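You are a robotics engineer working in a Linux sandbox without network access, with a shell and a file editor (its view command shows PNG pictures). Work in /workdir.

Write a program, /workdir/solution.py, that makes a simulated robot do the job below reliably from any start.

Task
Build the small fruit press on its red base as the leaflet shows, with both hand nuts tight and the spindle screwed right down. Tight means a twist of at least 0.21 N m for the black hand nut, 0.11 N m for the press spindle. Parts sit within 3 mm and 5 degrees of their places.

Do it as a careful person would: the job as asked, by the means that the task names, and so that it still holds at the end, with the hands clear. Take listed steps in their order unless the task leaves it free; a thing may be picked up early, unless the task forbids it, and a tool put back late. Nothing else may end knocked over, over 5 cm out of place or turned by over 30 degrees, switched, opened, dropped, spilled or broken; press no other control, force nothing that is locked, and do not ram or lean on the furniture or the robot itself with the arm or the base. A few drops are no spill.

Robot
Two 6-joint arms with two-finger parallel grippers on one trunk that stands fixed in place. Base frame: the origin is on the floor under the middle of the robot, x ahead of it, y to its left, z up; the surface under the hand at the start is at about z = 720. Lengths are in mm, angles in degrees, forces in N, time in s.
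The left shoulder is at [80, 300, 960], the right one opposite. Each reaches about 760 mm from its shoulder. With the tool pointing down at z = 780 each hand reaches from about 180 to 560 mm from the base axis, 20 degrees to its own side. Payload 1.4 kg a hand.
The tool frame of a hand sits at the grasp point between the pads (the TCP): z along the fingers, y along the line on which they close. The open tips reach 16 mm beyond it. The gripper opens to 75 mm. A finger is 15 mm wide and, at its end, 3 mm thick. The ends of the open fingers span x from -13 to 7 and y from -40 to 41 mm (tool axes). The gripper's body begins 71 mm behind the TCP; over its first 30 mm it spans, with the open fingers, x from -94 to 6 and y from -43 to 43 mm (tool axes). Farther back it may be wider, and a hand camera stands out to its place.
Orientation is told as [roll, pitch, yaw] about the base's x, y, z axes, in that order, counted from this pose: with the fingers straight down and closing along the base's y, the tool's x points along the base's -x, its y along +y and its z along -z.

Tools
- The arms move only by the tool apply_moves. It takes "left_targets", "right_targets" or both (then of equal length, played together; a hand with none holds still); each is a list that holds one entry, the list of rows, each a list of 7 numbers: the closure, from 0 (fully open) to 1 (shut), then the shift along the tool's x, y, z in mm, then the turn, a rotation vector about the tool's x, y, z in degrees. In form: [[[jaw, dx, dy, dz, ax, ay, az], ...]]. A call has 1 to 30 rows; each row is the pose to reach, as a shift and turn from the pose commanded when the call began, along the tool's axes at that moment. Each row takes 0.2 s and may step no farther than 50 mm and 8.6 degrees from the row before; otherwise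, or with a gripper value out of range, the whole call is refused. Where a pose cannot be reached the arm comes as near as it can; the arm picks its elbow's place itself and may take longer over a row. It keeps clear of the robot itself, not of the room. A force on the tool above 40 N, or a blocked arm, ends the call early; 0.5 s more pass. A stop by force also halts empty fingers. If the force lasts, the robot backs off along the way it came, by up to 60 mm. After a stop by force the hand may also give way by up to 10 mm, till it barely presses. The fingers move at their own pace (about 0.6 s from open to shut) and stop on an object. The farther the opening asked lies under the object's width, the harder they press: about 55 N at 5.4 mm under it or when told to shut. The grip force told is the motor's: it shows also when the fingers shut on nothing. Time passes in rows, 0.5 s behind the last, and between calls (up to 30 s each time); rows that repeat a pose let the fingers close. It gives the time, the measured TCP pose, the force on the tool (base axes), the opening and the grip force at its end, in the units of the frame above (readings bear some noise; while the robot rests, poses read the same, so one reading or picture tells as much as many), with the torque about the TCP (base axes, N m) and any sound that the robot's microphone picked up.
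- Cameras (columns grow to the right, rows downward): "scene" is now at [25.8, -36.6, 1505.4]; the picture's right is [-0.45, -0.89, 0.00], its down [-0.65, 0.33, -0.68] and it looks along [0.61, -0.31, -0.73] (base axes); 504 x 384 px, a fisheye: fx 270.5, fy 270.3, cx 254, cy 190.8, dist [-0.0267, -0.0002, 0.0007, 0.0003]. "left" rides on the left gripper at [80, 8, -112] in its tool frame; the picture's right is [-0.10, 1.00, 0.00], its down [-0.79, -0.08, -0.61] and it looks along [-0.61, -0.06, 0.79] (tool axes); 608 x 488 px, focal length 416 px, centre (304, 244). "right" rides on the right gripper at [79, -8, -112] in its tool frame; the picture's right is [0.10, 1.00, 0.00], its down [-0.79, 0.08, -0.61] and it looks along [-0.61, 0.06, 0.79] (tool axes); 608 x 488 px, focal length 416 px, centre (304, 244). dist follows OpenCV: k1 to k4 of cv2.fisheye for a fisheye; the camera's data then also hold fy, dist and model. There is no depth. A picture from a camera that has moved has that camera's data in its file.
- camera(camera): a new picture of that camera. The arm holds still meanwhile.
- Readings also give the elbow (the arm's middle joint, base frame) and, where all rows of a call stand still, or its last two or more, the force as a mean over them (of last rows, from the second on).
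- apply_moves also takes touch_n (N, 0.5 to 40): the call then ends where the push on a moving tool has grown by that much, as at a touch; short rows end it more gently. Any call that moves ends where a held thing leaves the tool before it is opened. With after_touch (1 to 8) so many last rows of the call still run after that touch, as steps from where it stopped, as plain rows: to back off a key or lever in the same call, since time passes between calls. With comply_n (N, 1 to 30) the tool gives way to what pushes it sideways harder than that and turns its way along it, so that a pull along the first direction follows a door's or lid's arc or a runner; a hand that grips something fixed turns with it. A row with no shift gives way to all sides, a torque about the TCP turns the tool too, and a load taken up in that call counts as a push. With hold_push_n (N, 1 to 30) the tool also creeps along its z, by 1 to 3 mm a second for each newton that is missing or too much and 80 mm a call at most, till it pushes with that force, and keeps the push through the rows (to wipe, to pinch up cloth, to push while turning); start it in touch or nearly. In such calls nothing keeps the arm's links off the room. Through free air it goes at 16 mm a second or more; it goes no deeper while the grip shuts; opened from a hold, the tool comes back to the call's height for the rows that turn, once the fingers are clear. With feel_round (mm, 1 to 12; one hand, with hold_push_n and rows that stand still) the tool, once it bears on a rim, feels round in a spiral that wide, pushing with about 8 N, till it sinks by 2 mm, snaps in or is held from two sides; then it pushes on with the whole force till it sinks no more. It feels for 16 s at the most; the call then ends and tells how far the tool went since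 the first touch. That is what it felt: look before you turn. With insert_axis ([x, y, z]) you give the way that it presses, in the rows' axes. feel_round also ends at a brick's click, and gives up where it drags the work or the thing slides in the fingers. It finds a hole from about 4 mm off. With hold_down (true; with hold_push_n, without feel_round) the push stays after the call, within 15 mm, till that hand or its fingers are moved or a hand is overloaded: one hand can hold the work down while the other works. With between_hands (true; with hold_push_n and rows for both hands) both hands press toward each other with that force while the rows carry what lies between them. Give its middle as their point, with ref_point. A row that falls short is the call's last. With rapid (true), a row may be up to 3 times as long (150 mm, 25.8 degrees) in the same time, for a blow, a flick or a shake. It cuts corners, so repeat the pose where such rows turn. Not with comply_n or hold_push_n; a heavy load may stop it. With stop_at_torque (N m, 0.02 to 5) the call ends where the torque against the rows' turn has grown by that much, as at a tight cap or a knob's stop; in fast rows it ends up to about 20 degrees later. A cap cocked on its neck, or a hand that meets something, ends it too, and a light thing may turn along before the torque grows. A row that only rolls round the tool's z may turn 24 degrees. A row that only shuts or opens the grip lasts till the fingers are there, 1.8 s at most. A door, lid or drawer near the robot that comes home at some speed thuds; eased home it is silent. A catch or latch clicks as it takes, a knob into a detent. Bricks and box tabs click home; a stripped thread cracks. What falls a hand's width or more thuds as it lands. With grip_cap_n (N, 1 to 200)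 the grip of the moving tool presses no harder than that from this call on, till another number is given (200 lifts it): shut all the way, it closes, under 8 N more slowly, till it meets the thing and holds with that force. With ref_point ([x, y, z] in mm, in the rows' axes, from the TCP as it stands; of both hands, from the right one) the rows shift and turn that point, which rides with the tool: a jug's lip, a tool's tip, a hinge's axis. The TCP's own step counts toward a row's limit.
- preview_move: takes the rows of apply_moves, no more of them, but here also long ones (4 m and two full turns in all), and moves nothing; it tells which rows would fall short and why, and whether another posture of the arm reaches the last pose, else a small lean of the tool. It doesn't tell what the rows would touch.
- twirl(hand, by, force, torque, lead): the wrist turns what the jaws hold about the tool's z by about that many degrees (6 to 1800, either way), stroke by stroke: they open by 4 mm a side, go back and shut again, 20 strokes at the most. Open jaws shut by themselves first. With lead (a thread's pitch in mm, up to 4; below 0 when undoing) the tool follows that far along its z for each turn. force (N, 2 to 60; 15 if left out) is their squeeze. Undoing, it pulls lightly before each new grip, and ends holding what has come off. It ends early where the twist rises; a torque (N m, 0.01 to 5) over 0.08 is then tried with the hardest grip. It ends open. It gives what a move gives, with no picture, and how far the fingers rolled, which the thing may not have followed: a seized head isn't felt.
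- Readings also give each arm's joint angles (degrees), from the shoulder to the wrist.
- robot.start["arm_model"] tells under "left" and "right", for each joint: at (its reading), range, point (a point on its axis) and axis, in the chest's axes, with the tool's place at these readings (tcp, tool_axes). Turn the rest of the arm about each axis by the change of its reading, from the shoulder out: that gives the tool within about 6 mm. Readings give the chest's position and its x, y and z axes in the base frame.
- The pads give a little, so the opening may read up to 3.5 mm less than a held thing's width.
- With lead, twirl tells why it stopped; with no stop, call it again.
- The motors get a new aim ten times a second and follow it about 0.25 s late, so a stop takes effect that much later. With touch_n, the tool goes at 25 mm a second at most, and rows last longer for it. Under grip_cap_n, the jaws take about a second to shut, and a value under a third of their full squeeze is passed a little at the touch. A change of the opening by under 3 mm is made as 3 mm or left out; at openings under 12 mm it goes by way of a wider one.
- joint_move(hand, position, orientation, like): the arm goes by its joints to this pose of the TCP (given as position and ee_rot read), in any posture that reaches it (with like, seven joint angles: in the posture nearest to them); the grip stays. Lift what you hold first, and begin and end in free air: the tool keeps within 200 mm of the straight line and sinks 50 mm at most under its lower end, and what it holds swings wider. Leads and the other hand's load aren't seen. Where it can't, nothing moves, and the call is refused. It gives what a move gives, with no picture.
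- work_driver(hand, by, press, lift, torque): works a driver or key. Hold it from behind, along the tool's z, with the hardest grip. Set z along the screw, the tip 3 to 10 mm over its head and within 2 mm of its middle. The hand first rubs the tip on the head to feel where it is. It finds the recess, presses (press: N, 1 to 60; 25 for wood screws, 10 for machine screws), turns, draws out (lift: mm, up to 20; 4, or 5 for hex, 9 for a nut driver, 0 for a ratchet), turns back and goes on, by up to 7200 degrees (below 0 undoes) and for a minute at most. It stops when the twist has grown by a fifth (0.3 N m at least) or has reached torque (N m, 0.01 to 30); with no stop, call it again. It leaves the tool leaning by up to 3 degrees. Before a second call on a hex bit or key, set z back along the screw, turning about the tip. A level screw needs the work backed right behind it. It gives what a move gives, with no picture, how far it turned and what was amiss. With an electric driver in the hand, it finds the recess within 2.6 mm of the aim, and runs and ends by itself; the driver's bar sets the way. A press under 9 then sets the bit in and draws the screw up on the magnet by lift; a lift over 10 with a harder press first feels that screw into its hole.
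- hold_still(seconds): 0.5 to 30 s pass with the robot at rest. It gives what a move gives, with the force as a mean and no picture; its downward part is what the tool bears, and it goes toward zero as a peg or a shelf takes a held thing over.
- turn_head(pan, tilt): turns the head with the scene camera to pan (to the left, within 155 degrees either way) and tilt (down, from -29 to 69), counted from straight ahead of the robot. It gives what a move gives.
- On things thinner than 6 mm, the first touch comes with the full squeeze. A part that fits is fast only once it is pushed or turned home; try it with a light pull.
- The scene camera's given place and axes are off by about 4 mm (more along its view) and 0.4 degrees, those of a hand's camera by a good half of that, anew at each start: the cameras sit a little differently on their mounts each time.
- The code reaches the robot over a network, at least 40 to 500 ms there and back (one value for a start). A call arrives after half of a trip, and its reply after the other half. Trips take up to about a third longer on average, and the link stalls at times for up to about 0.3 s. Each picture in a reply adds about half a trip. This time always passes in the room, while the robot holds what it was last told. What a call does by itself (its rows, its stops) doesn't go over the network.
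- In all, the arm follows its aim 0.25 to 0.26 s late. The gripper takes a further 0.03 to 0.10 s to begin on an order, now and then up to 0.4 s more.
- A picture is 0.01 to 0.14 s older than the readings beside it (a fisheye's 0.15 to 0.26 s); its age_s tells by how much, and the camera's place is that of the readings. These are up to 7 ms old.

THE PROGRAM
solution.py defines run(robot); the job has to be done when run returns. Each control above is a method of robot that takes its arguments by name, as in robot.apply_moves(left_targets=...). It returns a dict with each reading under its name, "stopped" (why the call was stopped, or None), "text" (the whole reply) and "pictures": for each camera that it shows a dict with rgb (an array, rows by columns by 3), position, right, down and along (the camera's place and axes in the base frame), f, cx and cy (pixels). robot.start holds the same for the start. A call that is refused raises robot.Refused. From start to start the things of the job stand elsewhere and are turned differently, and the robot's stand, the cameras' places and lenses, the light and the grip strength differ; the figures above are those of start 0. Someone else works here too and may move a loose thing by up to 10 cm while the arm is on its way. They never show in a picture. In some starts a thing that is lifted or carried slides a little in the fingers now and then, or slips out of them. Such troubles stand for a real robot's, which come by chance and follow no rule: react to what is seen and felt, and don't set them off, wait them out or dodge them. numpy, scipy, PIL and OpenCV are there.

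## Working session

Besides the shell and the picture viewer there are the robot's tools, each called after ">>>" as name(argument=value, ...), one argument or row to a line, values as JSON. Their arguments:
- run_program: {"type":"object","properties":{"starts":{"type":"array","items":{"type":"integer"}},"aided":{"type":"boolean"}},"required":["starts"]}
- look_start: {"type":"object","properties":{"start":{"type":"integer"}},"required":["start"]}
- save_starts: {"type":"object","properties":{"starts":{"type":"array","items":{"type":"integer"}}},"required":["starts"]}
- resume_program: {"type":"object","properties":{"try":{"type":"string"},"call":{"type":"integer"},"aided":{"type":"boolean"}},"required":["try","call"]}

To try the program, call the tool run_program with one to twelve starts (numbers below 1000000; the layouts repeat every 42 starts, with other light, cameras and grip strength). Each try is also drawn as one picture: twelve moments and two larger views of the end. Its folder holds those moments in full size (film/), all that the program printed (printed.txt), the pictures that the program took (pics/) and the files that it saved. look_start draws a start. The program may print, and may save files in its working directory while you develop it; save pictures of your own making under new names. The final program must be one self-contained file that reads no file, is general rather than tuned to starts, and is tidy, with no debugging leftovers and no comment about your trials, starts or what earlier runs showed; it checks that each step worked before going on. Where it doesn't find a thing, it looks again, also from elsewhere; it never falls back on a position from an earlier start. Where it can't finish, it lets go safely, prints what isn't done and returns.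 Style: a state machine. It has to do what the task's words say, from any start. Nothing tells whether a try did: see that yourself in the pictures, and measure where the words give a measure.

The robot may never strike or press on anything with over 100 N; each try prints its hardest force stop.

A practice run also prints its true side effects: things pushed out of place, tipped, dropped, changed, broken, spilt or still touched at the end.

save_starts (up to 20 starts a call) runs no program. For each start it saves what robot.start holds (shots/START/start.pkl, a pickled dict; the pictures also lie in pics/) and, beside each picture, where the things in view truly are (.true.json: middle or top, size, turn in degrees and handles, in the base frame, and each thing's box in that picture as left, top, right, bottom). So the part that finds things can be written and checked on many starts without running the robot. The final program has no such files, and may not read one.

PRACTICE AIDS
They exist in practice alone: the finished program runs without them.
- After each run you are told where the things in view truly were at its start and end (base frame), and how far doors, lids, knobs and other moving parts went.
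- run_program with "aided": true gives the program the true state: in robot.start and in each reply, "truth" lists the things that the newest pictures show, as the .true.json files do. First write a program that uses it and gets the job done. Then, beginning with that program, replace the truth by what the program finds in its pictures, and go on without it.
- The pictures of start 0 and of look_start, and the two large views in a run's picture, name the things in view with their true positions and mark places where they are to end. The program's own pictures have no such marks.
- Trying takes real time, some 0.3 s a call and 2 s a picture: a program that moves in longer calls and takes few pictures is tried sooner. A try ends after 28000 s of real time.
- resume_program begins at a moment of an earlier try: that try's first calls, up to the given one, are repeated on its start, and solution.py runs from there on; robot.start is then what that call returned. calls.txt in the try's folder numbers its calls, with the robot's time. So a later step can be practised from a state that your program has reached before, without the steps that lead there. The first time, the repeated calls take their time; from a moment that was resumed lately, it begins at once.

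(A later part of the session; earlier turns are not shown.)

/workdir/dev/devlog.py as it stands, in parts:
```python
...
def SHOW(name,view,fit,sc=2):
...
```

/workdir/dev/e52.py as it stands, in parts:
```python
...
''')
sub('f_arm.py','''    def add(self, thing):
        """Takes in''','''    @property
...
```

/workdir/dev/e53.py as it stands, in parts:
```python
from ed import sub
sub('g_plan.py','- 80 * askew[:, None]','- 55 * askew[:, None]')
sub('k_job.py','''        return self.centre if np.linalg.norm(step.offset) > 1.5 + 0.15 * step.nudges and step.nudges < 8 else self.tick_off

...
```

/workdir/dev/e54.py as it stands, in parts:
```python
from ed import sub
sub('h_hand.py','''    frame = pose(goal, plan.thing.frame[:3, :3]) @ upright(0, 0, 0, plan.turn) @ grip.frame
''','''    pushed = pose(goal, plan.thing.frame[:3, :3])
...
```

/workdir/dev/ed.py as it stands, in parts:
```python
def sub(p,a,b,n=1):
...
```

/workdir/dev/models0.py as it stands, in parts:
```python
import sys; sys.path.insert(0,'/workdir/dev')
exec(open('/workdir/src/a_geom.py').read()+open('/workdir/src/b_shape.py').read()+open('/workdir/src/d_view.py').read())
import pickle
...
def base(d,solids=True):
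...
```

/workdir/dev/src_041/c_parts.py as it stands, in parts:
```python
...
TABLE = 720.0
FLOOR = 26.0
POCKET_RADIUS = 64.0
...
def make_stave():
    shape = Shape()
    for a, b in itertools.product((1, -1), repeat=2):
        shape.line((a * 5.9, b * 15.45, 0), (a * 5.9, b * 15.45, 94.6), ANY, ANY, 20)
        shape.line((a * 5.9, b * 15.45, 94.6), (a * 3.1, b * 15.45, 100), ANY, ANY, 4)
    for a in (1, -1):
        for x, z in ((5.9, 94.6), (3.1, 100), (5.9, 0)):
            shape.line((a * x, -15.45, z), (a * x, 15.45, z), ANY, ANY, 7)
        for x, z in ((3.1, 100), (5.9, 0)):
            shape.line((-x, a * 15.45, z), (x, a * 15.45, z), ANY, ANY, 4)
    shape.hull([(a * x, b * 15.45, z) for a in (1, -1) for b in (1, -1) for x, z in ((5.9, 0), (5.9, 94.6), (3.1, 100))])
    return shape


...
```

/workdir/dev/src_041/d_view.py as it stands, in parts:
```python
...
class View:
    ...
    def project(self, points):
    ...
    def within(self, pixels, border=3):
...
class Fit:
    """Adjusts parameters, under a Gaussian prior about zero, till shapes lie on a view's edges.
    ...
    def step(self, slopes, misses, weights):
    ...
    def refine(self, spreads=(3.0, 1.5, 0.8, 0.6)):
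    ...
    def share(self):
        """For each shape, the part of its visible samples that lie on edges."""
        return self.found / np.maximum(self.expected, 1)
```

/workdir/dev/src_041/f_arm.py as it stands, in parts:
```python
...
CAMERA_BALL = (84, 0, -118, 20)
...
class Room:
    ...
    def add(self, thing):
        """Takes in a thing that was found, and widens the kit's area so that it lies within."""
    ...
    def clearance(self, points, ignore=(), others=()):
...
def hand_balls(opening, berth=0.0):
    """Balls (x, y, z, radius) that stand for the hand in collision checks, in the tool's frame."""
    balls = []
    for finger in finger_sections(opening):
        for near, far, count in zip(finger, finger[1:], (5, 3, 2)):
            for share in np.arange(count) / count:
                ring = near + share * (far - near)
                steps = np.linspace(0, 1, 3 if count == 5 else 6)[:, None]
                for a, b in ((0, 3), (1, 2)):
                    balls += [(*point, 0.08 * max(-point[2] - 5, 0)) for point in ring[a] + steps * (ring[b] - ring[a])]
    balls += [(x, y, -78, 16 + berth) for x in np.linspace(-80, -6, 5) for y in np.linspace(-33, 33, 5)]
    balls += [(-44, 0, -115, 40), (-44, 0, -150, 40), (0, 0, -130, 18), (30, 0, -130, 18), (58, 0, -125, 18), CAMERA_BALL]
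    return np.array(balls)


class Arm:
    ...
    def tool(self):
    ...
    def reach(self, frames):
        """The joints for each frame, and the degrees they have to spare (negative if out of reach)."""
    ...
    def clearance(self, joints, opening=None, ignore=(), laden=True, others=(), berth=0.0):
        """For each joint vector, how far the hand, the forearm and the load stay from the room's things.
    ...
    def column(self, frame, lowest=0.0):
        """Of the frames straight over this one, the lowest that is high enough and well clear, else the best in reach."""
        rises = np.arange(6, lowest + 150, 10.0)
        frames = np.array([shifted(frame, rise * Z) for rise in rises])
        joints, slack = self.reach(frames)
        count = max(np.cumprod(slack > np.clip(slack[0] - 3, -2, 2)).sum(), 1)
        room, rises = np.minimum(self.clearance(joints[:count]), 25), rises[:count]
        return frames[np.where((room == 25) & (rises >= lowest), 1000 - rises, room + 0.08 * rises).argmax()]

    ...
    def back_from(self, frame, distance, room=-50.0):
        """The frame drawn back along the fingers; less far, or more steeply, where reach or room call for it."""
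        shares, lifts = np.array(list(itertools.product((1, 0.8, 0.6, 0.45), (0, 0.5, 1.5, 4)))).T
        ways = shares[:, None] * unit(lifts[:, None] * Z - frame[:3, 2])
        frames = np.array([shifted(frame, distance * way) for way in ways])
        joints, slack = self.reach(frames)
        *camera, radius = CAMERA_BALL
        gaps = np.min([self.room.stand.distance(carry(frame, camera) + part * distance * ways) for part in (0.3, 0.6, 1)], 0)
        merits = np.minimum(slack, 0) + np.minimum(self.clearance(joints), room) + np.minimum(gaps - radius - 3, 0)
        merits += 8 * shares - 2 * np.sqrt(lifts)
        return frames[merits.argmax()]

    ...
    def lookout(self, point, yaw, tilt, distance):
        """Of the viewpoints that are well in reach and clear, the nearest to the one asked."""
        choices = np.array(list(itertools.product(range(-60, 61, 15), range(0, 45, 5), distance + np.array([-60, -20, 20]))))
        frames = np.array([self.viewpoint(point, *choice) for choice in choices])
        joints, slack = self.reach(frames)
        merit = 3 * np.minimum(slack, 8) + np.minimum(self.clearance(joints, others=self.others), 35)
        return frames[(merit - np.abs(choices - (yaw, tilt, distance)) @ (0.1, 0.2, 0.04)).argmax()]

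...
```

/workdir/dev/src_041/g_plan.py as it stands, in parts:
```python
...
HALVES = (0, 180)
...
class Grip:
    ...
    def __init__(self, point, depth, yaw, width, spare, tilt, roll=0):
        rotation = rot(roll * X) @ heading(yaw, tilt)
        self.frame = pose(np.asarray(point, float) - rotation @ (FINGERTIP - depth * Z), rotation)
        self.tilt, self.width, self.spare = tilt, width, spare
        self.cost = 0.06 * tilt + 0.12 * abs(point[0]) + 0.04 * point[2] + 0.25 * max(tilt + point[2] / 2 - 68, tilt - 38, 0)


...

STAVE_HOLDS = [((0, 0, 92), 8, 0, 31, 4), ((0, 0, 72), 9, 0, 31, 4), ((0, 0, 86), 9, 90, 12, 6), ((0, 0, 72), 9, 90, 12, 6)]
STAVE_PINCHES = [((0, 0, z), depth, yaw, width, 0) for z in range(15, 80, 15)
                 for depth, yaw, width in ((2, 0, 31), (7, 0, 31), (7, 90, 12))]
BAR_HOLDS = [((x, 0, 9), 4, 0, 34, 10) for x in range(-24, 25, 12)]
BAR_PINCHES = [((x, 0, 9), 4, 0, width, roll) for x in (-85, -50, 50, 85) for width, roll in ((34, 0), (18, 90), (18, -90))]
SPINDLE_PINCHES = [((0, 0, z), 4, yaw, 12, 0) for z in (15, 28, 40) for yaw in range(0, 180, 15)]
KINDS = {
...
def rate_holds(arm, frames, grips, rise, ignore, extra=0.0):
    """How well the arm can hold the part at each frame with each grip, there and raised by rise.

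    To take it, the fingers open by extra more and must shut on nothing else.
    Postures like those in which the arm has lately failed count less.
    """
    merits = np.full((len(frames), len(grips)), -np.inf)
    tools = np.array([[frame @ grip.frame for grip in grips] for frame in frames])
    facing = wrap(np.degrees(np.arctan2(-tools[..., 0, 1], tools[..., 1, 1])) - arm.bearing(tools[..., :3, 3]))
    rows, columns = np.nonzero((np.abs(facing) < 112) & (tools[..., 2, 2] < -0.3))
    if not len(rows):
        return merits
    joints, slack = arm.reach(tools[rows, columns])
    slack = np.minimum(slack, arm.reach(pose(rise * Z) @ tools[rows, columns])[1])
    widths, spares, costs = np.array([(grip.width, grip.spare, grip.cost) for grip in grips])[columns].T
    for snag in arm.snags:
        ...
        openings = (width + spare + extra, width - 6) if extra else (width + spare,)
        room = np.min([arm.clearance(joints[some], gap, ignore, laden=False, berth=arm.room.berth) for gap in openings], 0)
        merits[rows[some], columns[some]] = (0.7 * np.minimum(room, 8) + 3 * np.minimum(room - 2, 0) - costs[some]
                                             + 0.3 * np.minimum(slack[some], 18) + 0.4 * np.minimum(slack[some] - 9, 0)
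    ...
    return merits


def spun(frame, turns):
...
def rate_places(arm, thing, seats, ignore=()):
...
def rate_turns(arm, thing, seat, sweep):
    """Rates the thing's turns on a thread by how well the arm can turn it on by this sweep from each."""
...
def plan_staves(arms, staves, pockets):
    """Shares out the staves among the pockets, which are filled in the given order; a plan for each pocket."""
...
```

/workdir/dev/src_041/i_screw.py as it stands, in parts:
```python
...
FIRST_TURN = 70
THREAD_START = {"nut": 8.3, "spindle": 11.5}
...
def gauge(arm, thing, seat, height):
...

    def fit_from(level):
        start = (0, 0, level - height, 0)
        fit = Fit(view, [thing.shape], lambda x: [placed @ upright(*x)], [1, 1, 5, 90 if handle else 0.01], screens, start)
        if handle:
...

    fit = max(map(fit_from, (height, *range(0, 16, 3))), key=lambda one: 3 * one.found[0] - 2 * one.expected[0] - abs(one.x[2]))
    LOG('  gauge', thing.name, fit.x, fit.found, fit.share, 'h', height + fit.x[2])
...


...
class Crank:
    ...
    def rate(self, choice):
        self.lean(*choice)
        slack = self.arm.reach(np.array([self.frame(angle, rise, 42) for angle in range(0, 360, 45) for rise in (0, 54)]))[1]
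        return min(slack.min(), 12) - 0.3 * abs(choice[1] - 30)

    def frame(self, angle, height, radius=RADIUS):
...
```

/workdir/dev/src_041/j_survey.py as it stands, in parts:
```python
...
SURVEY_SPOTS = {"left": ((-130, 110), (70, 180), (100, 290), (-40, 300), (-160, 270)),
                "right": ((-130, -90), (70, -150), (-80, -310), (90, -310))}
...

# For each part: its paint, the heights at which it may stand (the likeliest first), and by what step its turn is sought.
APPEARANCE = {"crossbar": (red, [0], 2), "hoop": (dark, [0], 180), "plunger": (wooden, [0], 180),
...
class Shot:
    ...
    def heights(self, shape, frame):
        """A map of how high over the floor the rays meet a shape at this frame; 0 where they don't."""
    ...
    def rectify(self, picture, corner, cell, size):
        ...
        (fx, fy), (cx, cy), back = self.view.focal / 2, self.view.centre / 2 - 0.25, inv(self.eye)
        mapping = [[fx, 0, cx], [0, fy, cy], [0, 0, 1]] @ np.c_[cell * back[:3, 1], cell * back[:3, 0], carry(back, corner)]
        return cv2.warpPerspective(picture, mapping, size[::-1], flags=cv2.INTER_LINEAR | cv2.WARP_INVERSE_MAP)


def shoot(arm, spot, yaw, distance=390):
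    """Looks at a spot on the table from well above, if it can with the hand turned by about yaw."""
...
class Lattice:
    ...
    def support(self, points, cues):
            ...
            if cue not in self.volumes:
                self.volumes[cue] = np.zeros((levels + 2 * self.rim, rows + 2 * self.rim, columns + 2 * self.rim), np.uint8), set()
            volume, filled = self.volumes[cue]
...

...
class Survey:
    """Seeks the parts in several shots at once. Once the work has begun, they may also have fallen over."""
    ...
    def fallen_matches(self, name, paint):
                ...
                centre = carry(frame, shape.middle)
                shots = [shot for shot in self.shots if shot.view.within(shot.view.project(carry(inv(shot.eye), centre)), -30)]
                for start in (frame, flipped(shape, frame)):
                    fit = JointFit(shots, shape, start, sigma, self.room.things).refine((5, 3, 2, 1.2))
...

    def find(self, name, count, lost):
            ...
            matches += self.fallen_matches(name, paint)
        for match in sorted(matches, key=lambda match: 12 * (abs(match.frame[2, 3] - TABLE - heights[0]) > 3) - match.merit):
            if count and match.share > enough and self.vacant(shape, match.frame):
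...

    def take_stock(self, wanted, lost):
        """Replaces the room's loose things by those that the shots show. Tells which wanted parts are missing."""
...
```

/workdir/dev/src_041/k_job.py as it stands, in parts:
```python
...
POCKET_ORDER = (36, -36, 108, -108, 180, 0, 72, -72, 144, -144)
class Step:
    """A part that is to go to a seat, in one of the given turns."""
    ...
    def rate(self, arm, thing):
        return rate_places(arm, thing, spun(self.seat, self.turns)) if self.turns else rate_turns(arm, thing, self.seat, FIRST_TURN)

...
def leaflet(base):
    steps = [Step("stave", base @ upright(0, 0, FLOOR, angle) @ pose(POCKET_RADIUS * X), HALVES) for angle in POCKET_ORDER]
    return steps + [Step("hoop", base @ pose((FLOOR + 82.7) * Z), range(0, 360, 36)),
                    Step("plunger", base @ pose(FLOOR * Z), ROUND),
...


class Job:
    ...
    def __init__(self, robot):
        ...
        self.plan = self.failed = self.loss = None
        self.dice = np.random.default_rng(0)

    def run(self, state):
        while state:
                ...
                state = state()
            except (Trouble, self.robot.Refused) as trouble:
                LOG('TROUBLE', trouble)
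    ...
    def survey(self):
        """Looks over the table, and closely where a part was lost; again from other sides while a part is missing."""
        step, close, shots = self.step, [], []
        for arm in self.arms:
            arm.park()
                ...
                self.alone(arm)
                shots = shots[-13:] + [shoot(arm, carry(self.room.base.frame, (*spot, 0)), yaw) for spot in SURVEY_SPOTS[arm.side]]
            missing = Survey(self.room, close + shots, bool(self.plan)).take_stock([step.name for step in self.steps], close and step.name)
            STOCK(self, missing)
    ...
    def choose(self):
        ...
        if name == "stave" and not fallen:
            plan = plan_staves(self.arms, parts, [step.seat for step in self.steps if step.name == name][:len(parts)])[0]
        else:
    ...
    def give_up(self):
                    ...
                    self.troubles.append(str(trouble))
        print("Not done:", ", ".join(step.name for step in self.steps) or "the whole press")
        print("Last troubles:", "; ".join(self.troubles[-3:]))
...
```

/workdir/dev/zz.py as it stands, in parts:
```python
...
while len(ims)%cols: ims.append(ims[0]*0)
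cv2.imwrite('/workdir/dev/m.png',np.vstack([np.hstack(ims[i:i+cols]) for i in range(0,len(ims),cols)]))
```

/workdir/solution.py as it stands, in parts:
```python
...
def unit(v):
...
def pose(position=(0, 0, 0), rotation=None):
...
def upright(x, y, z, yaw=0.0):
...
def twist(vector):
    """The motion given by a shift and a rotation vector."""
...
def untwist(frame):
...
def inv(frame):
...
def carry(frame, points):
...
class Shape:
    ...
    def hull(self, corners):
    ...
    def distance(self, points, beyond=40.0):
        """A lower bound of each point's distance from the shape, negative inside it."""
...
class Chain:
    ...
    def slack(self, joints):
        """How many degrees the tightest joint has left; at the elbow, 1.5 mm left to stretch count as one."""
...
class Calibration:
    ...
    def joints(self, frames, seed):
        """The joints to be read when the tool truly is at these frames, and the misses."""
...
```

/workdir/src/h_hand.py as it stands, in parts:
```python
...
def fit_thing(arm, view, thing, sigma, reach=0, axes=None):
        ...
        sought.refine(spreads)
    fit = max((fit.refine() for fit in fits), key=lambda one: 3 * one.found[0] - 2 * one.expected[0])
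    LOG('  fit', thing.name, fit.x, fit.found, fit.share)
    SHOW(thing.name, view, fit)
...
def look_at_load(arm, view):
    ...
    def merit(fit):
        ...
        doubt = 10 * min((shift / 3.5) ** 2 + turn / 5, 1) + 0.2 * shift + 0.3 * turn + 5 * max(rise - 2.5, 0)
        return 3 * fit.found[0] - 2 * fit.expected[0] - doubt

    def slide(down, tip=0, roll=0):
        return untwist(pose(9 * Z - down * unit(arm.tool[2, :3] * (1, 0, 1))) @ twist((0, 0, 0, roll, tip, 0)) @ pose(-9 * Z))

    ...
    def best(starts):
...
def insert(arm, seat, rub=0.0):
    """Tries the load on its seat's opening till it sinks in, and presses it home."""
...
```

```bash
cd /workdir/dev && cp ../solution.py /tmp/before.py && cat > /tmp/w.py <<'EOF'
import sys; sys.path.insert(0,'/workdir/dev')
from ed import sub
sub('c_parts.py','''    shape.hull([(a * x, b * 15.45, z) for a in (1, -1) for b in (1, -1) for x, z in ((5.9, 0), (5.9, 94.6), (3.1, 100))])''',
'''    shape.hull([(a * x, b * 15.45, z) for a in (1, -1) for b in (1, -1)
                for x, z in ((5.9, 0), (5.9, 94.6), (3.1, 100))])''')
sub('f_arm.py','''    balls += [(-44, 0, -115, 40), (-44, 0, -150, 40), (0, 0, -130, 18), (30, 0, -130, 18), (58, 0, -125, 18), CAMERA_BALL]''',
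'''    balls += [(-44, 0, -115, 40), (-44, 0, -150, 40), (0, 0, -130, 18), (30, 0, -130, 18), (58, 0, -125, 18),
              CAMERA_BALL]''')
sub('f_arm.py','''"""Of the frames straight over this one, the lowest that is high enough and well clear, else the best in reach."""''',
'''"""Of the frames straight over this one, the lowest that is high enough and well clear, else the best."""''')
sub('f_arm.py','''        gaps = np.min([self.room.stand.distance(carry(frame, camera) + part * distance * ways) for part in (0.3, 0.6, 1)], 0)''',
'''        gaps = np.min([self.room.stand.distance(carry(frame, camera) + part * distance * ways)
                       for part in (0.3, 0.6, 1)], 0)''')
sub('f_arm.py','''        choices = np.array(list(itertools.product(range(-60, 61, 15), range(0, 45, 5), distance + np.array([-60, -20, 20]))))''',
'''        distances = distance + np.array([-60, -20, 20])
        choices = np.array(list(itertools.product(range(-60, 61, 15), range(0, 45, 5), distances)))''')
sub('g_plan.py','''        self.cost = 0.06 * tilt + 0.12 * abs(point[0]) + 0.04 * point[2] + 0.25 * max(tilt + point[2] / 2 - 68, tilt - 38, 0)''',
'''        too_steep = max(tilt + point[2] / 2 - 68, tilt - 38, 0)
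        self.cost = 0.06 * tilt + 0.12 * abs(point[0]) + 0.04 * point[2] + 0.25 * too_steep''')
sub('g_plan.py','''STAVE_HOLDS = [((0, 0, 92), 8, 0, 31, 4), ((0, 0, 72), 9, 0, 31, 4), ((0, 0, 86), 9, 90, 12, 6), ((0, 0, 72), 9, 90, 12, 6)]''',
'''STAVE_HOLDS = [((0, 0, 92), 8, 0, 31, 4), ((0, 0, 72), 9, 0, 31, 4),
               ((0, 0, 86), 9, 90, 12, 6), ((0, 0, 72), 9, 90, 12, 6)]''')
sub('g_plan.py','''BAR_PINCHES = [((x, 0, 9), 4, 0, width, roll) for x in (-85, -50, 50, 85) for width, roll in ((34, 0), (18, 90), (18, -90))]''',
'''BAR_PINCHES = [((x, 0, 9), 4, 0, width, roll) for x in (-85, -50, 50, 85)
               for width, roll in ((34, 0), (18, 90), (18, -90))]''')
sub('g_plan.py','''        room = np.min([arm.clearance(joints[some], gap, ignore, laden=False, berth=arm.room.berth) for gap in openings], 0)''',
'''        room = np.min([arm.clearance(joints[some], gap, ignore, laden=False, berth=arm.room.berth)
                       for gap in openings], 0)''')
sub('h_hand.py','''        return untwist(pose(9 * Z - down * unit(arm.tool[2, :3] * (1, 0, 1))) @ twist((0, 0, 0, roll, tip, 0)) @ pose(-9 * Z))''',
'''        pivot = 9 * Z - down * unit(arm.tool[2, :3] * (1, 0, 1))
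        return untwist(pose(pivot) @ twist((0, 0, 0, roll, tip, 0)) @ pose(-9 * Z))''')
sub('h_hand.py','''    fit = max((fit.refine() for fit in fits), key=lambda one: 3 * one.found[0] - 2 * one.expected[0])
''','''    fit = max((fit.refine() for fit in fits), key=lambda one: one.score)
''')
sub('h_hand.py','''        return 3 * fit.found[0] - 2 * fit.expected[0] - doubt''','''        return fit.score - doubt''')
sub('d_view.py','''        return self.found / np.maximum(self.expected, 1)
''','''        return self.found / np.maximum(self.expected, 1)

    @property
    def score(self):
        """The first shape's samples that lie on edges, less twice those that don't."""
        return 3 * self.found[0] - 2 * self.expected[0]
''')
sub('i_screw.py','''        start = (0, 0, level - height, 0)
        fit = Fit(view, [thing.shape], lambda x: [placed @ upright(*x)], [1, 1, 5, 90 if handle else 0.01], screens, start)''',
'''        start, sigma = (0, 0, level - height, 0), [1, 1, 5, 90 if handle else 0.01]
        fit = Fit(view, [thing.shape], lambda x: [placed @ upright(*x)], sigma, screens, start)''')
sub('i_screw.py','''key=lambda one: 3 * one.found[0] - 2 * one.expected[0] - abs(one.x[2]))''','''key=lambda one: one.score - abs(one.x[2]))''')
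sub('i_screw.py','''        slack = self.arm.reach(np.array([self.frame(angle, rise, 42) for angle in range(0, 360, 45) for rise in (0, 54)]))[1]
        return min(slack.min(), 12) - 0.3 * abs(choice[1] - 30)''',
'''        frames = np.array([self.frame(angle, rise, 42) for angle in range(0, 360, 45) for rise in (0, 54)])
        return min(self.arm.reach(frames)[1].min(), 12) - 0.3 * abs(choice[1] - 30)''')
sub('j_survey.py','''# For each part: its paint, the heights at which it may stand (the likeliest first), and by what step its turn is sought.''',
'''# For each part: its paint, the heights at which it may stand (the likeliest first), and the step of the turns to try.''')
sub('j_survey.py','''        mapping = [[fx, 0, cx], [0, fy, cy], [0, 0, 1]] @ np.c_[cell * back[:3, 1], cell * back[:3, 0], carry(back, corner)]''',
'''        grid = np.c_[cell * back[:3, 1], cell * back[:3, 0], carry(back, corner)]
        mapping = [[fx, 0, cx], [0, fy, cy], [0, 0, 1]] @ grid''')
sub('j_survey.py','''                self.volumes[cue] = np.zeros((levels + 2 * self.rim, rows + 2 * self.rim, columns + 2 * self.rim), np.uint8), set()''',
'''                self.volumes[cue] = np.zeros(np.add(self.size, 2 * self.rim), np.uint8), set()''')
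sub('j_survey.py','''                shots = [shot for shot in self.shots if shot.view.within(shot.view.project(carry(inv(shot.eye), centre)), -30)]''',
'''                shots = [shot for shot in self.shots
                         if shot.view.within(shot.view.project(carry(inv(shot.eye), centre)), -30)]''')
sub('j_survey.py','''        for match in sorted(matches, key=lambda match: 12 * (abs(match.frame[2, 3] - TABLE - heights[0]) > 3) - match.merit):''',
'''        matches.sort(key=lambda match: 12 * (abs(match.frame[2, 3] - TABLE - heights[0]) > 3) - match.merit)
        for match in matches:''')
sub('k_job.py','''        return rate_places(arm, thing, spun(self.seat, self.turns)) if self.turns else rate_turns(arm, thing, self.seat, FIRST_TURN)''',
'''        if self.name in THREAD_START:
            return rate_turns(arm, thing, self.seat, FIRST_TURN)
        return rate_places(arm, thing, spun(self.seat, self.turns))''')
sub('k_job.py','''    steps = [Step("stave", base @ upright(0, 0, FLOOR, angle) @ pose(POCKET_RADIUS * X), HALVES) for angle in POCKET_ORDER]''',
'''    steps = [Step("stave", base @ upright(0, 0, FLOOR, angle) @ pose(POCKET_RADIUS * X), HALVES)
             for angle in POCKET_ORDER]''')
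sub('k_job.py','''                shots = shots[-13:] + [shoot(arm, carry(self.room.base.frame, (*spot, 0)), yaw) for spot in SURVEY_SPOTS[arm.side]]
            missing = Survey(self.room, close + shots, bool(self.plan)).take_stock([step.name for step in self.steps], close and step.name)''',
'''                spots = [carry(self.room.base.frame, (*spot, 0)) for spot in SURVEY_SPOTS[arm.side]]
                shots = shots[-13:] + [shoot(arm, spot, yaw) for spot in spots]
            missing = Survey(self.room, close + shots, bool(self.plan)).take_stock(wanted, close and step.name)''')
sub('k_job.py','''        step, close, shots = self.step, [], []
''','''        step, wanted, close, shots = self.step, [step.name for step in self.steps], [], []
''')
sub('k_job.py','''            plan = plan_staves(self.arms, parts, [step.seat for step in self.steps if step.name == name][:len(parts)])[0]''',
'''            pockets = [step.seat for step in self.steps if step.name == name]
            plan = plan_staves(self.arms, parts, pockets[:len(parts)])[0]''')
sub('k_job.py','''        print("Not done:", ", ".join(step.name for step in self.steps) or "the whole press")''',
'''        undone = [step.name for step in self.steps] or ["parking the hands" if self.done else "the whole press"]
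        print("Not done:", ", ".join(undone))''')
EOF
python3 /tmp/w.py; grep -n "fit = max((fit.refine" -A3 ../src/h_hand.py
```

```text
18:    fit = max((fit.refine() for fit in fits), key=lambda one: one.score)
19-    LOG('  fit', thing.name, fit.x, fit.found, fit.share)
20-    SHOW(thing.name, view, fit)
21-    return fit
```

```bash
cd /workdir/dev && cat > /tmp/w.py <<'EOF'
import sys; sys.path.insert(0,'/workdir/dev')
from ed import sub
sub('k_job.py','''except (Trouble, self.robot.Refused) as trouble:''','''except self.setbacks as trouble:''',0)
sub('k_job.py','''        self.dice = np.random.default_rng(0)

    def run''','''        self.setbacks = (Trouble, robot.Refused, ValueError, LookupError)
        self.dice = np.random.default_rng(0)

    def run''')
sub('h_hand.py','''    fit = max((fit.refine() for fit in fits), key=lambda one: one.score)
    LOG('  fit', thing.name, fit.x, fit.found, fit.share)
    SHOW(thing.name, view, fit)
    return fit
''','''    return max((fit.refine() for fit in fits), key=lambda one: one.score)
''')
EOF
python3 /tmp/w.py; cd /workdir; python3 dev/strip.py /workdir/solution.py; diff /tmp/before.py solution.py | grep '^[<>]' | wc -l; diff /tmp/before.py solution.py | tail -75; ls dev/*.py | tr '\n' ' '
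```

```text
unused local red {'b'}
unused attrs set() lines 2676 longest 120
87
1836c1849
<     fit = max(map(fit_from, (height, *range(0, 16, 3))), key=lambda one: 3 * one.found[0] - 2 * one.expected[0] - abs(one.x[2]))
---
>     fit = max(map(fit_from, (height, *range(0, 16, 3))), key=lambda one: one.score - abs(one.x[2]))
1915,1916c1928,1929
<         slack = self.arm.reach(np.array([self.frame(angle, rise, 42) for angle in range(0, 360, 45) for rise in (0, 54)]))[1]
<         return min(slack.min(), 12) - 0.3 * abs(choice[1] - 30)
---
>         frames = np.array([self.frame(angle, rise, 42) for angle in range(0, 360, 45) for rise in (0, 54)])
>         return min(self.arm.reach(frames)[1].min(), 12) - 0.3 * abs(choice[1] - 30)
2004c2017
< # For each part: its paint, the heights at which it may stand (the likeliest first), and by what step its turn is sought.
---
> # For each part: its paint, the heights at which it may stand (the likeliest first), and the step of the turns to try.
2083c2096,2097
<         mapping = [[fx, 0, cx], [0, fy, cy], [0, 0, 1]] @ np.c_[cell * back[:3, 1], cell * back[:3, 0], carry(back, corner)]
---
>         grid = np.c_[cell * back[:3, 1], cell * back[:3, 0], carry(back, corner)]
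>         mapping = [[fx, 0, cx], [0, fy, cy], [0, 0, 1]] @ grid
2124c2138
<                 self.volumes[cue] = np.zeros((levels + 2 * self.rim, rows + 2 * self.rim, columns + 2 * self.rim), np.uint8), set()
---
>                 self.volumes[cue] = np.zeros(np.add(self.size, 2 * self.rim), np.uint8), set()
2252c2266,2267
<                 shots = [shot for shot in self.shots if shot.view.within(shot.view.project(carry(inv(shot.eye), centre)), -30)]
---
>                 shots = [shot for shot in self.shots
>                          if shot.view.within(shot.view.project(carry(inv(shot.eye), centre)), -30)]
2265c2280,2281
<         for match in sorted(matches, key=lambda match: 12 * (abs(match.frame[2, 3] - TABLE - heights[0]) > 3) - match.merit):
---
>         matches.sort(key=lambda match: 12 * (abs(match.frame[2, 3] - TABLE - heights[0]) > 3) - match.merit)
>         for match in matches:
2307c2323,2325
<         return rate_places(arm, thing, spun(self.seat, self.turns)) if self.turns else rate_turns(arm, thing, self.seat, FIRST_TURN)
---
>         if self.name in THREAD_START:
>             return rate_turns(arm, thing, self.seat, FIRST_TURN)
>         return rate_places(arm, thing, spun(self.seat, self.turns))
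2317c2335,2336
<     steps = [Step("stave", base @ upright(0, 0, FLOOR, angle) @ pose(POCKET_RADIUS * X), HALVES) for angle in POCKET_ORDER]
---
>     steps = [Step("stave", base @ upright(0, 0, FLOOR, angle) @ pose(POCKET_RADIUS * X), HALVES)
>              for angle in POCKET_ORDER]
2335a2355
>         self.setbacks = (Trouble, robot.Refused, ValueError, LookupError)
2342c2362
<             except (Trouble, self.robot.Refused) as trouble:
---
>             except self.setbacks as trouble:
2389c2409
<         step, close, shots = self.step, [], []
---
>         step, wanted, close, shots = self.step, [step.name for step in self.steps], [], []
2400,2401c2420,2422
<                 shots = shots[-13:] + [shoot(arm, carry(self.room.base.frame, (*spot, 0)), yaw) for spot in SURVEY_SPOTS[arm.side]]
<             missing = Survey(self.room, close + shots, bool(self.plan)).take_stock([step.name for step in self.steps], close and step.name)
---
>                 spots = [carry(self.room.base.frame, (*spot, 0)) for spot in SURVEY_SPOTS[arm.side]]
>                 shots = shots[-13:] + [shoot(arm, spot, yaw) for spot in spots]
>             missing = Survey(self.room, close + shots, bool(self.plan)).take_stock(wanted, close and step.name)
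2431c2452,2453
<             plan = plan_staves(self.arms, parts, [step.seat for step in self.steps if step.name == name][:len(parts)])[0]
---
>             pockets = [step.seat for step in self.steps if step.name == name]
>             plan = plan_staves(self.arms, parts, pockets[:len(parts)])[0]
2634c2656
<                 except (Trouble, self.robot.Refused) as trouble:
---
>                 except self.setbacks as trouble:
2636c2658,2659
<         print("Not done:", ", ".join(step.name for step in self.steps) or "the whole press")
---
>         undone = [step.name for step in self.steps] or ["parking the hands" if self.done else "the whole press"]
>         print("Not done:", ", ".join(undone))
dev/ba0.py dev/ck.py dev/clean_040.py dev/core.py dev/devlog.py dev/dims.py dev/e1.py dev/e10.py dev/e2.py dev/e3.py dev/e4.py dev/e5.py dev/e50.py dev/e51.py dev/e52.py dev/e53.py dev/e54.py dev/e6.py dev/e7.py dev/e8.py dev/e9.py dev/ecommon.py dev/ed.py dev/final.py dev/fing.py dev/fing2.py dev/fing3.py dev/frs.py dev/fs.py dev/j1.py dev/j2.py dev/j3.py dev/kin.py dev/lay.py dev/lib0.py dev/lib1.py dev/mem.py dev/mm.py dev/models0.py dev/mont.py dev/off.py dev/parts_p.py dev/plot.py dev/q1.py dev/q10.py dev/q11.py dev/q12.py dev/q13.py dev/q14.py dev/q15.py dev/q16.py dev/q17.py dev/q18.py dev/q19.py dev/q2.py dev/q20.py dev/q21.py dev/q22.py dev/q3.py dev/q4.py dev/q5.py dev/q6.py dev/q7.py dev/q8.py dev/q9.py dev/rect.py dev/setup.py dev/split.py dev/strip.py dev/sum.py dev/t1.py dev/t2.py dev/t3.py dev/t4.py dev/t5.py dev/t6.py dev/t7.py dev/t8.py dev/u1.py dev/u2.py dev/u3.py dev/u4.py dev/u5.py dev/u6.py dev/u7.py dev/u8.py dev/u9.py dev/v1.py dev/v2.py dev/v3.py dev/w1.py dev/w2.py dev/w3.py dev/w4.py dev/x1.py dev/x2.py dev/x3.py dev/x4.py dev/x5.py dev/x6.py dev/x7.py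 dev/x8.py dev/y1.py dev/y2.py dev/y3.py dev/y4.py dev/y5.py dev/y6.py dev/z1.py dev/z2.py dev/z3.py dev/z4.py dev/zoom.py dev/zz.py 
```

```bash
cd /workdir && cat > /tmp/chk.py <<'EOF'
import symtable,builtins,importlib.util
src=open('/workdir/solution.py').read()
spec=importlib.util.spec_from_file_location('s','/workdir/solution.py'); m=importlib.util.module_from_spec(spec); spec.loader.exec_module(m)
def walk(t):
    for s in t.get_symbols():
        if s.is_global() and s.is_referenced() and not hasattr(m,s.get_name()) and not hasattr(builtins,s.get_name()): print('undefined',t.get_name(),s.get_name())
    for c in t.get_children(): walk(c)
walk(symtable.symtable(src,'s','exec'))
print('ok')
EOF
python3 /tmp/chk.py; rm -rf __pycache__; cp solution.py dev/clean_042.py; cp -r src dev/src_042; df -h /workdir | tail -1; free -m
```

```text
undefined top slot
undefined top z
undefined top depth
undefined top yaw
undefined top width
undefined top x
undefined top roll
undefined top tilt
ok
/dev/vda        252G   11G   71G  13% /
               total        used        free      shared  buff/cache   available
Mem:            3984         456        3391          13         405        3528
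Swap:              0           0           0
```

>>> run_program(
  starts=[78,81,84,85,86,87,88,89],
)

```text
start 78: the program ran to its end; ended at 1627 s after 736 calls; force stops 0; side effects: none; picture: runs/042_start78/film.png
truly, at the start (base frame, mm): brass thrust cap middle [402.0, 220.0, 733.0], turned -90.0 degrees; oak stave middle [431.0, 128.0, 778.0], turned -9.0 degrees; oak stave middle [473.0, 121.0, 778.0], turned -9.0 degrees; iron hoop middle [404.0, -374.0, 730.0], turned -81.0 degrees; oak stave middle [516.0, 114.0, 778.0], turned -9.0 degrees; oak stave middle [558.0, 108.0, 778.0], turned -9.0 degrees; wooden plunger middle [582.0, -388.0, 789.0], turned -114.0 degrees; oak stave middle [450.0, -233.0, 778.0], turned 2.0 degrees; oak stave middle [493.0, -231.0, 778.0], turned 2.0 degrees; oak stave middle [601.0, 101.0, 778.0], turned -9.0 degrees; oak stave middle [536.0, -230.0, 778.0], turned 2.0 degrees; oak stave middle [579.0, -228.0, 778.0], turned 2.0 degrees; oak stave middle [407.0, -235.0, 778.0], turned 2.0 degrees; red crossbar middle [316.0, -2.0, 729.0], turned -89.0 degrees; black hand nut middle [462.0, 208.0, 736.0], turned -90.0 degrees; black hand nut middle [520.0, 232.0, 736.0], turned -90.0 degrees
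truly, at the end (base frame, mm): brass thrust cap middle [402.0, 220.0, 733.0], turned -90.0 degrees; oak stave middle [455.0, 2.0, 796.0], turned -72.0 degrees; oak stave middle [411.0, -58.0, 796.0], turned 0.0 degrees; iron hoop middle [404.0, -374.0, 730.0], turned -81.0 degrees; oak stave middle [495.0, -119.0, 796.0], turned -72.0 degrees; oak stave middle [423.0, -21.0, 796.0], turned -36.0 degrees; wooden plunger middle [582.0, -388.0, 789.0], turned -114.0 degrees; oak stave middle [527.0, -21.0, 796.0], turned 36.0 degrees; oak stave middle [526.0, -96.0, 796.0], turned -36.0 degrees; oak stave middle [494.0, 119.0, 796.0], turned -9.0 degrees; oak stave middle [495.0, 3.0, 796.0], turned 72.0 degrees; oak stave middle [539.0, -58.0, 796.0], turned 0.0 degrees; oak stave middle [455.0, -119.0, 796.0], turned 72.0 degrees; red crossbar middle [316.0, -2.0, 729.0], turned -89.0 degrees; black hand nut middle [462.0, 208.0, 736.0], turned -90.0 degrees; black hand nut middle [520.0, 232.0, 736.0], turned -90.0 degrees
Not done: stave, hoop, plunger, cap, crossbar, nut, nut, spindle
Last troubles: the left arm was stopped: stopped in row 6 (left hand): the held thing left the tool; the commanded pose is now the measured one; the stave is not where it was; no stave is in sight

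start 81: the program ran to its end; ended at 2031 s after 950 calls; force stops 0; side effects: none; picture: runs/042_start81/film.png
truly, at the start (base frame, mm): brass thrust cap middle [317.0, 219.0, 733.0], turned -88.0 degrees; oak stave middle [410.0, 128.0, 778.0], turned 1.0 degrees; oak stave middle [453.0, 128.0, 778.0], turned 1.0 degrees; iron hoop middle [412.0, -366.0, 730.0], turned -86.0 degrees; oak stave middle [496.0, 129.0, 778.0], turned 1.0 degrees; oak stave middle [539.0, 129.0, 778.0], turned 1.0 degrees; wooden plunger middle [637.0, -361.0, 789.0], turned -101.0 degrees; oak stave middle [412.0, -230.0, 778.0], turned 2.0 degrees; oak stave middle [455.0, -228.0, 778.0], turned 2.0 degrees; oak stave middle [582.0, 130.0, 778.0], turned 1.0 degrees; oak stave middle [498.0, -227.0, 778.0], turned 2.0 degrees; oak stave middle [541.0, -226.0, 778.0], turned 2.0 degrees; oak stave middle [369.0, -231.0, 778.0], turned 2.0 degrees; red crossbar middle [314.0, -14.0, 729.0], turned -98.0 degrees; black hand nut middle [377.0, 209.0, 736.0], turned -88.0 degrees; black hand nut middle [435.0, 235.0, 736.0], turned -88.0 degrees
truly, at the end (base frame, mm): oak stave middle [527.0, -96.0, 796.0], turned -36.0 degrees; iron hoop middle [474.0, -58.0, 838.0], turned -43.0 degrees; oak stave middle [423.0, -96.0, 796.0], turned 36.0 degrees; oak stave middle [423.0, -21.0, 796.0], turned -36.0 degrees; wooden plunger middle [476.0, -58.0, 815.0], turned -71.0 degrees; oak stave middle [527.0, -20.0, 796.0], turned 36.0 degrees; oak stave middle [411.0, -58.0, 796.0], turned 0.0 degrees; oak stave middle [495.0, -119.0, 796.0], turned -72.0 degrees; red crossbar middle [475.0, -59.0, 904.0], turned -90.0 degrees; black hand nut middle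 [475.0, 47.0, 923.0], turned -80.0 degrees; black hand nut middle [475.0, -163.0, 923.0], turned -158.0 degrees; press spindle middle [475.0, -59.0, 928.0], turned -98.0 degrees; stem thermometer middle [398.0, -614.0, 762.0], turned -90.0 degrees; yellow heater middle [388.0, -532.0, 742.0], turned -90.0 degrees; incubator parts board middle [388.0, -602.0, 743.0], turned -90.0 degrees; blue filler stopper middle [356.0, -682.0, 736.0], turned -90.0 degrees
The press is built.

start 84: the program ran to its end; ended at 1850 s after 973 calls; force stops 0; side effects: none; picture: runs/042_start84/film.png
truly, at the start (base frame, mm): brass thrust cap middle [391.0, 213.0, 733.0], turned -81.0 degrees; oak stave middle [388.0, 108.0, 778.0], turned 3.0 degrees; oak stave middle [431.0, 110.0, 778.0], turned 3.0 degrees; iron hoop middle [404.0, -368.0, 730.0], turned -100.0 degrees; oak stave middle [474.0, 112.0, 778.0], turned 3.0 degrees; oak stave middle [517.0, 114.0, 778.0], turned 3.0 degrees; wooden plunger middle [575.0, -355.0, 789.0], turned -92.0 degrees; oak stave middle [383.0, -233.0, 778.0], turned 1.0 degrees; oak stave middle [426.0, -232.0, 778.0], turned 1.0 degrees; oak stave middle [560.0, 116.0, 778.0], turned 3.0 degrees; oak stave middle [469.0, -231.0, 778.0], turned 1.0 degrees; oak stave middle [512.0, -230.0, 778.0], turned 1.0 degrees; oak stave middle [340.0, -234.0, 778.0], turned 1.0 degrees; red crossbar middle [316.0, -37.0, 729.0], turned -95.0 degrees; black hand nut middle [452.0, 211.0, 736.0], turned -81.0 degrees; black hand nut middle [505.0, 244.0, 736.0], turned -81.0 degrees
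truly, at the end (base frame, mm): oak stave middle [526.0, -21.0, 796.0], turned 36.0 degrees; iron hoop middle [475.0, -58.0, 838.0], turned -69.0 degrees; oak stave middle [423.0, -96.0, 796.0], turned 36.0 degrees; oak stave middle [423.0, -21.0, 796.0], turned -36.0 degrees; wooden plunger middle [474.0, -58.0, 815.0], turned -61.0 degrees; oak stave middle [527.0, -96.0, 796.0], turned -36.0 degrees; oak stave middle [411.0, -58.0, 796.0], turned 0.0 degrees; oak stave middle [495.0, -119.0, 796.0], turned -72.0 degrees; red crossbar middle [474.0, -59.0, 904.0], turned -90.0 degrees; black hand nut middle [475.0, -163.0, 923.0], turned -93.0 degrees; black hand nut middle [475.0, 47.0, 923.0], turned -69.0 degrees; press spindle middle [474.0, -59.0, 928.0], turned -91.0 degrees; stem thermometer middle [398.0, -614.0, 762.0], turned -90.0 degrees; yellow heater middle [388.0, -532.0, 742.0], turned -90.0 degrees; incubator parts board middle [388.0, -602.0, 743.0], turned -90.0 degrees; blue filler stopper middle [356.0, -682.0, 736.0], turned -90.0 degrees
The press is built.

start 85: the program ran to its end; ended at 1823 s after 926 calls; force stops 0; side effects: none; picture: runs/042_start85/film.png
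truly, at the start (base frame, mm): brass thrust cap middle [329.0, 237.0, 733.0], turned -96.0 degrees; oak stave middle [425.0, 122.0, 778.0], turned 1.0 degrees; oak stave middle [468.0, 122.0, 778.0], turned 1.0 degrees; iron hoop middle [391.0, -374.0, 730.0], turned -76.0 degrees; oak stave middle [511.0, 123.0, 778.0], turned 1.0 degrees; oak stave middle [554.0, 123.0, 778.0], turned 1.0 degrees; wooden plunger middle [551.0, -329.0, 789.0], turned -90.0 degrees; oak stave middle [432.0, -236.0, 778.0], turned 0.0 degrees; oak stave middle [475.0, -236.0, 778.0], turned 0.0 degrees; oak stave middle [597.0, 123.0, 778.0], turned 1.0 degrees; oak stave middle [518.0, -236.0, 778.0], turned 0.0 degrees; oak stave middle [561.0, -236.0, 778.0], turned 0.0 degrees; oak stave middle [389.0, -236.0, 778.0], turned 0.0 degrees; red crossbar middle [327.0, -67.0, 729.0], turned -89.0 degrees; black hand nut middle [387.0, 219.0, 736.0], turned -96.0 degrees; black hand nut middle [447.0, 237.0, 736.0], turned -96.0 degrees
truly, at the end (base frame, mm): oak stave middle [527.0, -96.0, 796.0], turned -36.0 degrees; oak stave middle [423.0, -96.0, 796.0], turned 36.0 degrees; iron hoop middle [475.0, -59.0, 838.0], turned -46.0 degrees; oak stave middle [423.0, -21.0, 796.0], turned -36.0 degrees; wooden plunger middle [475.0, -58.0, 815.0], turned -45.0 degrees; oak stave middle [527.0, -21.0, 796.0], turned 36.0 degrees; oak stave middle [411.0, -58.0, 796.0], turned 0.0 degrees; oak stave middle [494.0, -119.0, 796.0], turned -72.0 degrees; red crossbar middle [475.0, -59.0, 904.0], turned -90.0 degrees; black hand nut middle [475.0, 47.0, 923.0], turned -88.0 degrees; black hand nut middle [475.0, -163.0, 923.0], turned -131.0 degrees; press spindle middle [475.0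, -59.0, 928.0], turned -101.0 degrees; stem thermometer middle [398.0, -614.0, 762.0], turned -90.0 degrees; yellow heater middle [388.0, -532.0, 742.0], turned -90.0 degrees; incubator parts board middle [388.0, -602.0, 743.0], turned -90.0 degrees; blue filler stopper middle [356.0, -682.0, 736.0], turned -90.0 degrees
The press is built.

start 86: the program ran to its end; ended at 2114 s after 1068 calls; force stops 0; side effects: none; picture: runs/042_start86/film.png
truly, at the start (base frame, mm): brass thrust cap middle [461.0, 218.0, 733.0], turned -83.0 degrees; oak stave middle [389.0, 120.0, 778.0], turned 0.0 degrees; oak stave middle [432.0, 120.0, 778.0], turned 0.0 degrees; iron hoop middle [375.0, -367.0, 730.0], turned -87.0 degrees; oak stave middle [475.0, 120.0, 778.0], turned 0.0 degrees; oak stave middle [518.0, 120.0, 778.0], turned 0.0 degrees; wooden plunger middle [547.0, -363.0, 789.0], turned -60.0 degrees; oak stave middle [438.0, -239.0, 778.0], turned 4.0 degrees; oak stave middle [480.0, -236.0, 778.0], turned 4.0 degrees; oak stave middle [561.0, 120.0, 778.0], turned 0.0 degrees; oak stave middle [523.0, -233.0, 778.0], turned 4.0 degrees; oak stave middle [566.0, -230.0, 778.0], turned 4.0 degrees; oak stave middle [395.0, -242.0, 778.0], turned 4.0 degrees; red crossbar middle [313.0, -45.0, 729.0], turned -95.0 degrees; black hand nut middle [522.0, 214.0, 736.0], turned -83.0 degrees; black hand nut middle [576.0, 245.0, 736.0], turned -83.0 degrees
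truly, at the end (base frame, mm): oak stave middle [527.0, -21.0, 796.0], turned 36.0 degrees; iron hoop middle [475.0, -57.0, 838.0], turned -58.0 degrees; oak stave middle [423.0, -96.0, 796.0], turned 36.0 degrees; oak stave middle [423.0, -20.0, 796.0], turned -36.0 degrees; wooden plunger middle [476.0, -58.0, 815.0], turned -19.0 degrees; oak stave middle [527.0, -96.0, 796.0], turned -36.0 degrees; oak stave middle [411.0, -58.0, 796.0], turned 0.0 degrees; oak stave middle [495.0, -119.0, 796.0], turned -72.0 degrees; red crossbar middle [474.0, -59.0, 904.0], turned -90.0 degrees; black hand nut middle [475.0, 47.0, 923.0], turned -5.0 degrees; black hand nut middle [475.0, -163.0, 923.0], turned -171.0 degrees; press spindle middle [474.0, -59.0, 928.0], turned -96.0 degrees; stem thermometer middle [398.0, -614.0, 762.0], turned -90.0 degrees; yellow heater middle [388.0, -532.0, 742.0], turned -90.0 degrees; incubator parts board middle [388.0, -602.0, 743.0], turned -90.0 degrees; blue filler stopper middle [356.0, -682.0, 736.0], turned -90.0 degrees
The press is built.

start 87: the program ran to its end; ended at 1922 s after 1008 calls; force stops 0; side effects: none; picture: runs/042_start87/film.png
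truly, at the start (base frame, mm): brass thrust cap middle [393.0, 238.0, 733.0], turned -95.0 degrees; oak stave middle [374.0, 132.0, 778.0], turned -6.0 degrees; oak stave middle [417.0, 128.0, 778.0], turned -6.0 degrees; iron hoop middle [362.0, -383.0, 730.0], turned -94.0 degrees; oak stave middle [460.0, 123.0, 778.0], turned -6.0 degrees; oak stave middle [503.0, 119.0, 778.0], turned -6.0 degrees; wooden plunger middle [601.0, -371.0, 789.0], turned -116.0 degrees; oak stave middle [502.0, -238.0, 778.0], turned 8.0 degrees; oak stave middle [544.0, -232.0, 778.0], turned 8.0 degrees; oak stave middle [545.0, 114.0, 778.0], turned -6.0 degrees; oak stave middle [587.0, -226.0, 778.0], turned 8.0 degrees; oak stave middle [629.0, -220.0, 778.0], turned 8.0 degrees; oak stave middle [459.0, -244.0, 778.0], turned 8.0 degrees; red crossbar middle [304.0, -59.0, 729.0], turned -93.0 degrees; black hand nut middle [452.0, 221.0, 736.0], turned -95.0 degrees; black hand nut middle [511.0, 241.0, 736.0], turned -95.0 degrees
truly, at the end (base frame, mm): oak stave middle [527.0, -96.0, 796.0], turned -36.0 degrees; iron hoop middle [475.0, -59.0, 838.0], turned -50.0 degrees; oak stave middle [422.0, -96.0, 796.0], turned 37.0 degrees; oak stave middle [423.0, -21.0, 796.0], turned -36.0 degrees; wooden plunger middle [475.0, -59.0, 815.0], turned -31.0 degrees; oak stave middle [411.0, -58.0, 796.0], turned 0.0 degrees; oak stave middle [527.0, -21.0, 796.0], turned 36.0 degrees; oak stave middle [495.0, -119.0, 796.0], turned 108.0 degrees; red crossbar middle [474.0, -59.0, 904.0], turned -90.0 degrees; black hand nut middle [475.0, 47.0, 923.0], turned -90.0 degrees; black hand nut middle [475.0, -163.0, 923.0], turned -152.0 degrees; press spindle middle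 [474.0, -59.0, 928.0], turned -98.0 degrees; stem thermometer middle [398.0, -614.0, 762.0], turned -90.0 degrees; yellow heater middle [388.0, -532.0, 742.0], turned -90.0 degrees; incubator parts board middle [388.0, -602.0, 743.0], turned -90.0 degrees; blue filler stopper middle [356.0, -682.0, 736.0], turned -90.0 degrees
The press is built.

start 88: the program ran to its end; ended at 1911 s after 915 calls; force stops 0; side effects: none; picture: runs/042_start88/film.png
truly, at the start (base frame, mm): brass thrust cap middle [366.0, 210.0, 733.0], turned -91.0 degrees; oak stave middle [417.0, 110.0, 778.0], turned 0.0 degrees; oak stave middle [460.0, 110.0, 778.0], turned 0.0 degrees; iron hoop middle [402.0, -366.0, 730.0], turned -87.0 degrees; oak stave middle [503.0, 110.0, 778.0], turned 0.0 degrees; oak stave middle [546.0, 111.0, 778.0], turned 0.0 degrees; wooden plunger middle [574.0, -331.0, 789.0], turned -78.0 degrees; oak stave middle [440.0, -226.0, 778.0], turned 0.0 degrees; oak stave middle [483.0, -226.0, 778.0], turned 0.0 degrees; oak stave middle [589.0, 111.0, 778.0], turned 0.0 degrees; oak stave middle [526.0, -226.0, 778.0], turned 0.0 degrees; oak stave middle [569.0, -225.0, 778.0], turned 0.0 degrees; oak stave middle [397.0, -226.0, 778.0], turned 0.0 degrees; red crossbar middle [306.0, -11.0, 729.0], turned -87.0 degrees; black hand nut middle [426.0, 197.0, 736.0], turned -91.0 degrees; black hand nut middle [484.0, 220.0, 736.0], turned -91.0 degrees
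truly, at the end (base frame, mm): oak stave middle [527.0, -21.0, 796.0], turned 36.0 degrees; oak stave middle [423.0, -96.0, 796.0], turned 36.0 degrees; iron hoop middle [476.0, -59.0, 838.0], turned -57.0 degrees; oak stave middle [424.0, -21.0, 796.0], turned -36.0 degrees; wooden plunger middle [474.0, -59.0, 815.0], turned -36.0 degrees; oak stave middle [494.0, -119.0, 796.0], turned 108.0 degrees; oak stave middle [411.0, -58.0, 796.0], turned 0.0 degrees; oak stave middle [527.0, -95.0, 796.0], turned -36.0 degrees; red crossbar middle [474.0, -59.0, 904.0], turned -90.0 degrees; black hand nut middle [475.0, 47.0, 923.0], turned -74.0 degrees; black hand nut middle [475.0, -163.0, 923.0], turned -124.0 degrees; press spindle middle [474.0, -59.0, 928.0], turned -85.0 degrees; stem thermometer middle [398.0, -614.0, 762.0], turned -90.0 degrees; yellow heater middle [388.0, -532.0, 742.0], turned -90.0 degrees; incubator parts board middle [388.0, -602.0, 743.0], turned -90.0 degrees; blue filler stopper middle [356.0, -682.0, 736.0], turned -90.0 degrees
The press is built.

start 89: the program ran to its end; ended at 1780 s after 893 calls; force stops 0; side effects: none; picture: runs/042_start89/film.png
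truly, at the start (base frame, mm): brass thrust cap middle [367.0, 209.0, 733.0], turned -87.0 degrees; oak stave middle [369.0, 112.0, 778.0], turned 3.0 degrees; oak stave middle [412.0, 114.0, 778.0], turned 3.0 degrees; iron hoop middle [379.0, -373.0, 730.0], turned -88.0 degrees; oak stave middle [455.0, 116.0, 778.0], turned 3.0 degrees; oak stave middle [498.0, 119.0, 778.0], turned 3.0 degrees; wooden plunger middle [590.0, -357.0, 789.0], turned -102.0 degrees; oak stave middle [450.0, -231.0, 778.0], turned 3.0 degrees; oak stave middle [493.0, -229.0, 778.0], turned 3.0 degrees; oak stave middle [540.0, 121.0, 778.0], turned 3.0 degrees; oak stave middle [536.0, -226.0, 778.0], turned 3.0 degrees; oak stave middle [579.0, -224.0, 778.0], turned 3.0 degrees; oak stave middle [407.0, -234.0, 778.0], turned 3.0 degrees; red crossbar middle [316.0, -67.0, 729.0], turned -98.0 degrees; black hand nut middle [427.0, 201.0, 736.0], turned -87.0 degrees; black hand nut middle [484.0, 228.0, 736.0], turned -87.0 degrees
truly, at the end (base frame, mm): oak stave middle [423.0, -20.0, 796.0], turned -36.0 degrees; oak stave middle [527.0, -95.0, 796.0], turned -36.0 degrees; iron hoop middle [474.0, -59.0, 838.0], turned 6.0 degrees; oak stave middle [423.0, -95.0, 796.0], turned 36.0 degrees; wooden plunger middle [475.0, -58.0, 815.0], turned -72.0 degrees; oak stave middle [527.0, -21.0, 796.0], turned 36.0 degrees; oak stave middle [411.0, -58.0, 796.0], turned 0.0 degrees; oak stave middle [494.0, -119.0, 796.0], turned -72.0 degrees; red crossbar middle [475.0, -59.0, 904.0], turned -90.0 degrees; black hand nut middle [475.0, 47.0, 923.0], turned -89.0 degrees; black hand nut middle [475.0, -163.0, 923.0], turned -112.0 degrees; press spindle middle [475.0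, -59.0, 928.0], turned -90.0 degrees; stem thermometer middle [398.0, -614.0, 762.0], turned -90.0 degrees; yellow heater middle [388.0, -532.0, 742.0], turned -90.0 degrees; incubator parts board middle [388.0, -602.0, 743.0], turned -90.0 degrees; blue filler stopper middle [356.0, -682.0, 736.0], turned -90.0 degrees
The press is built.
```

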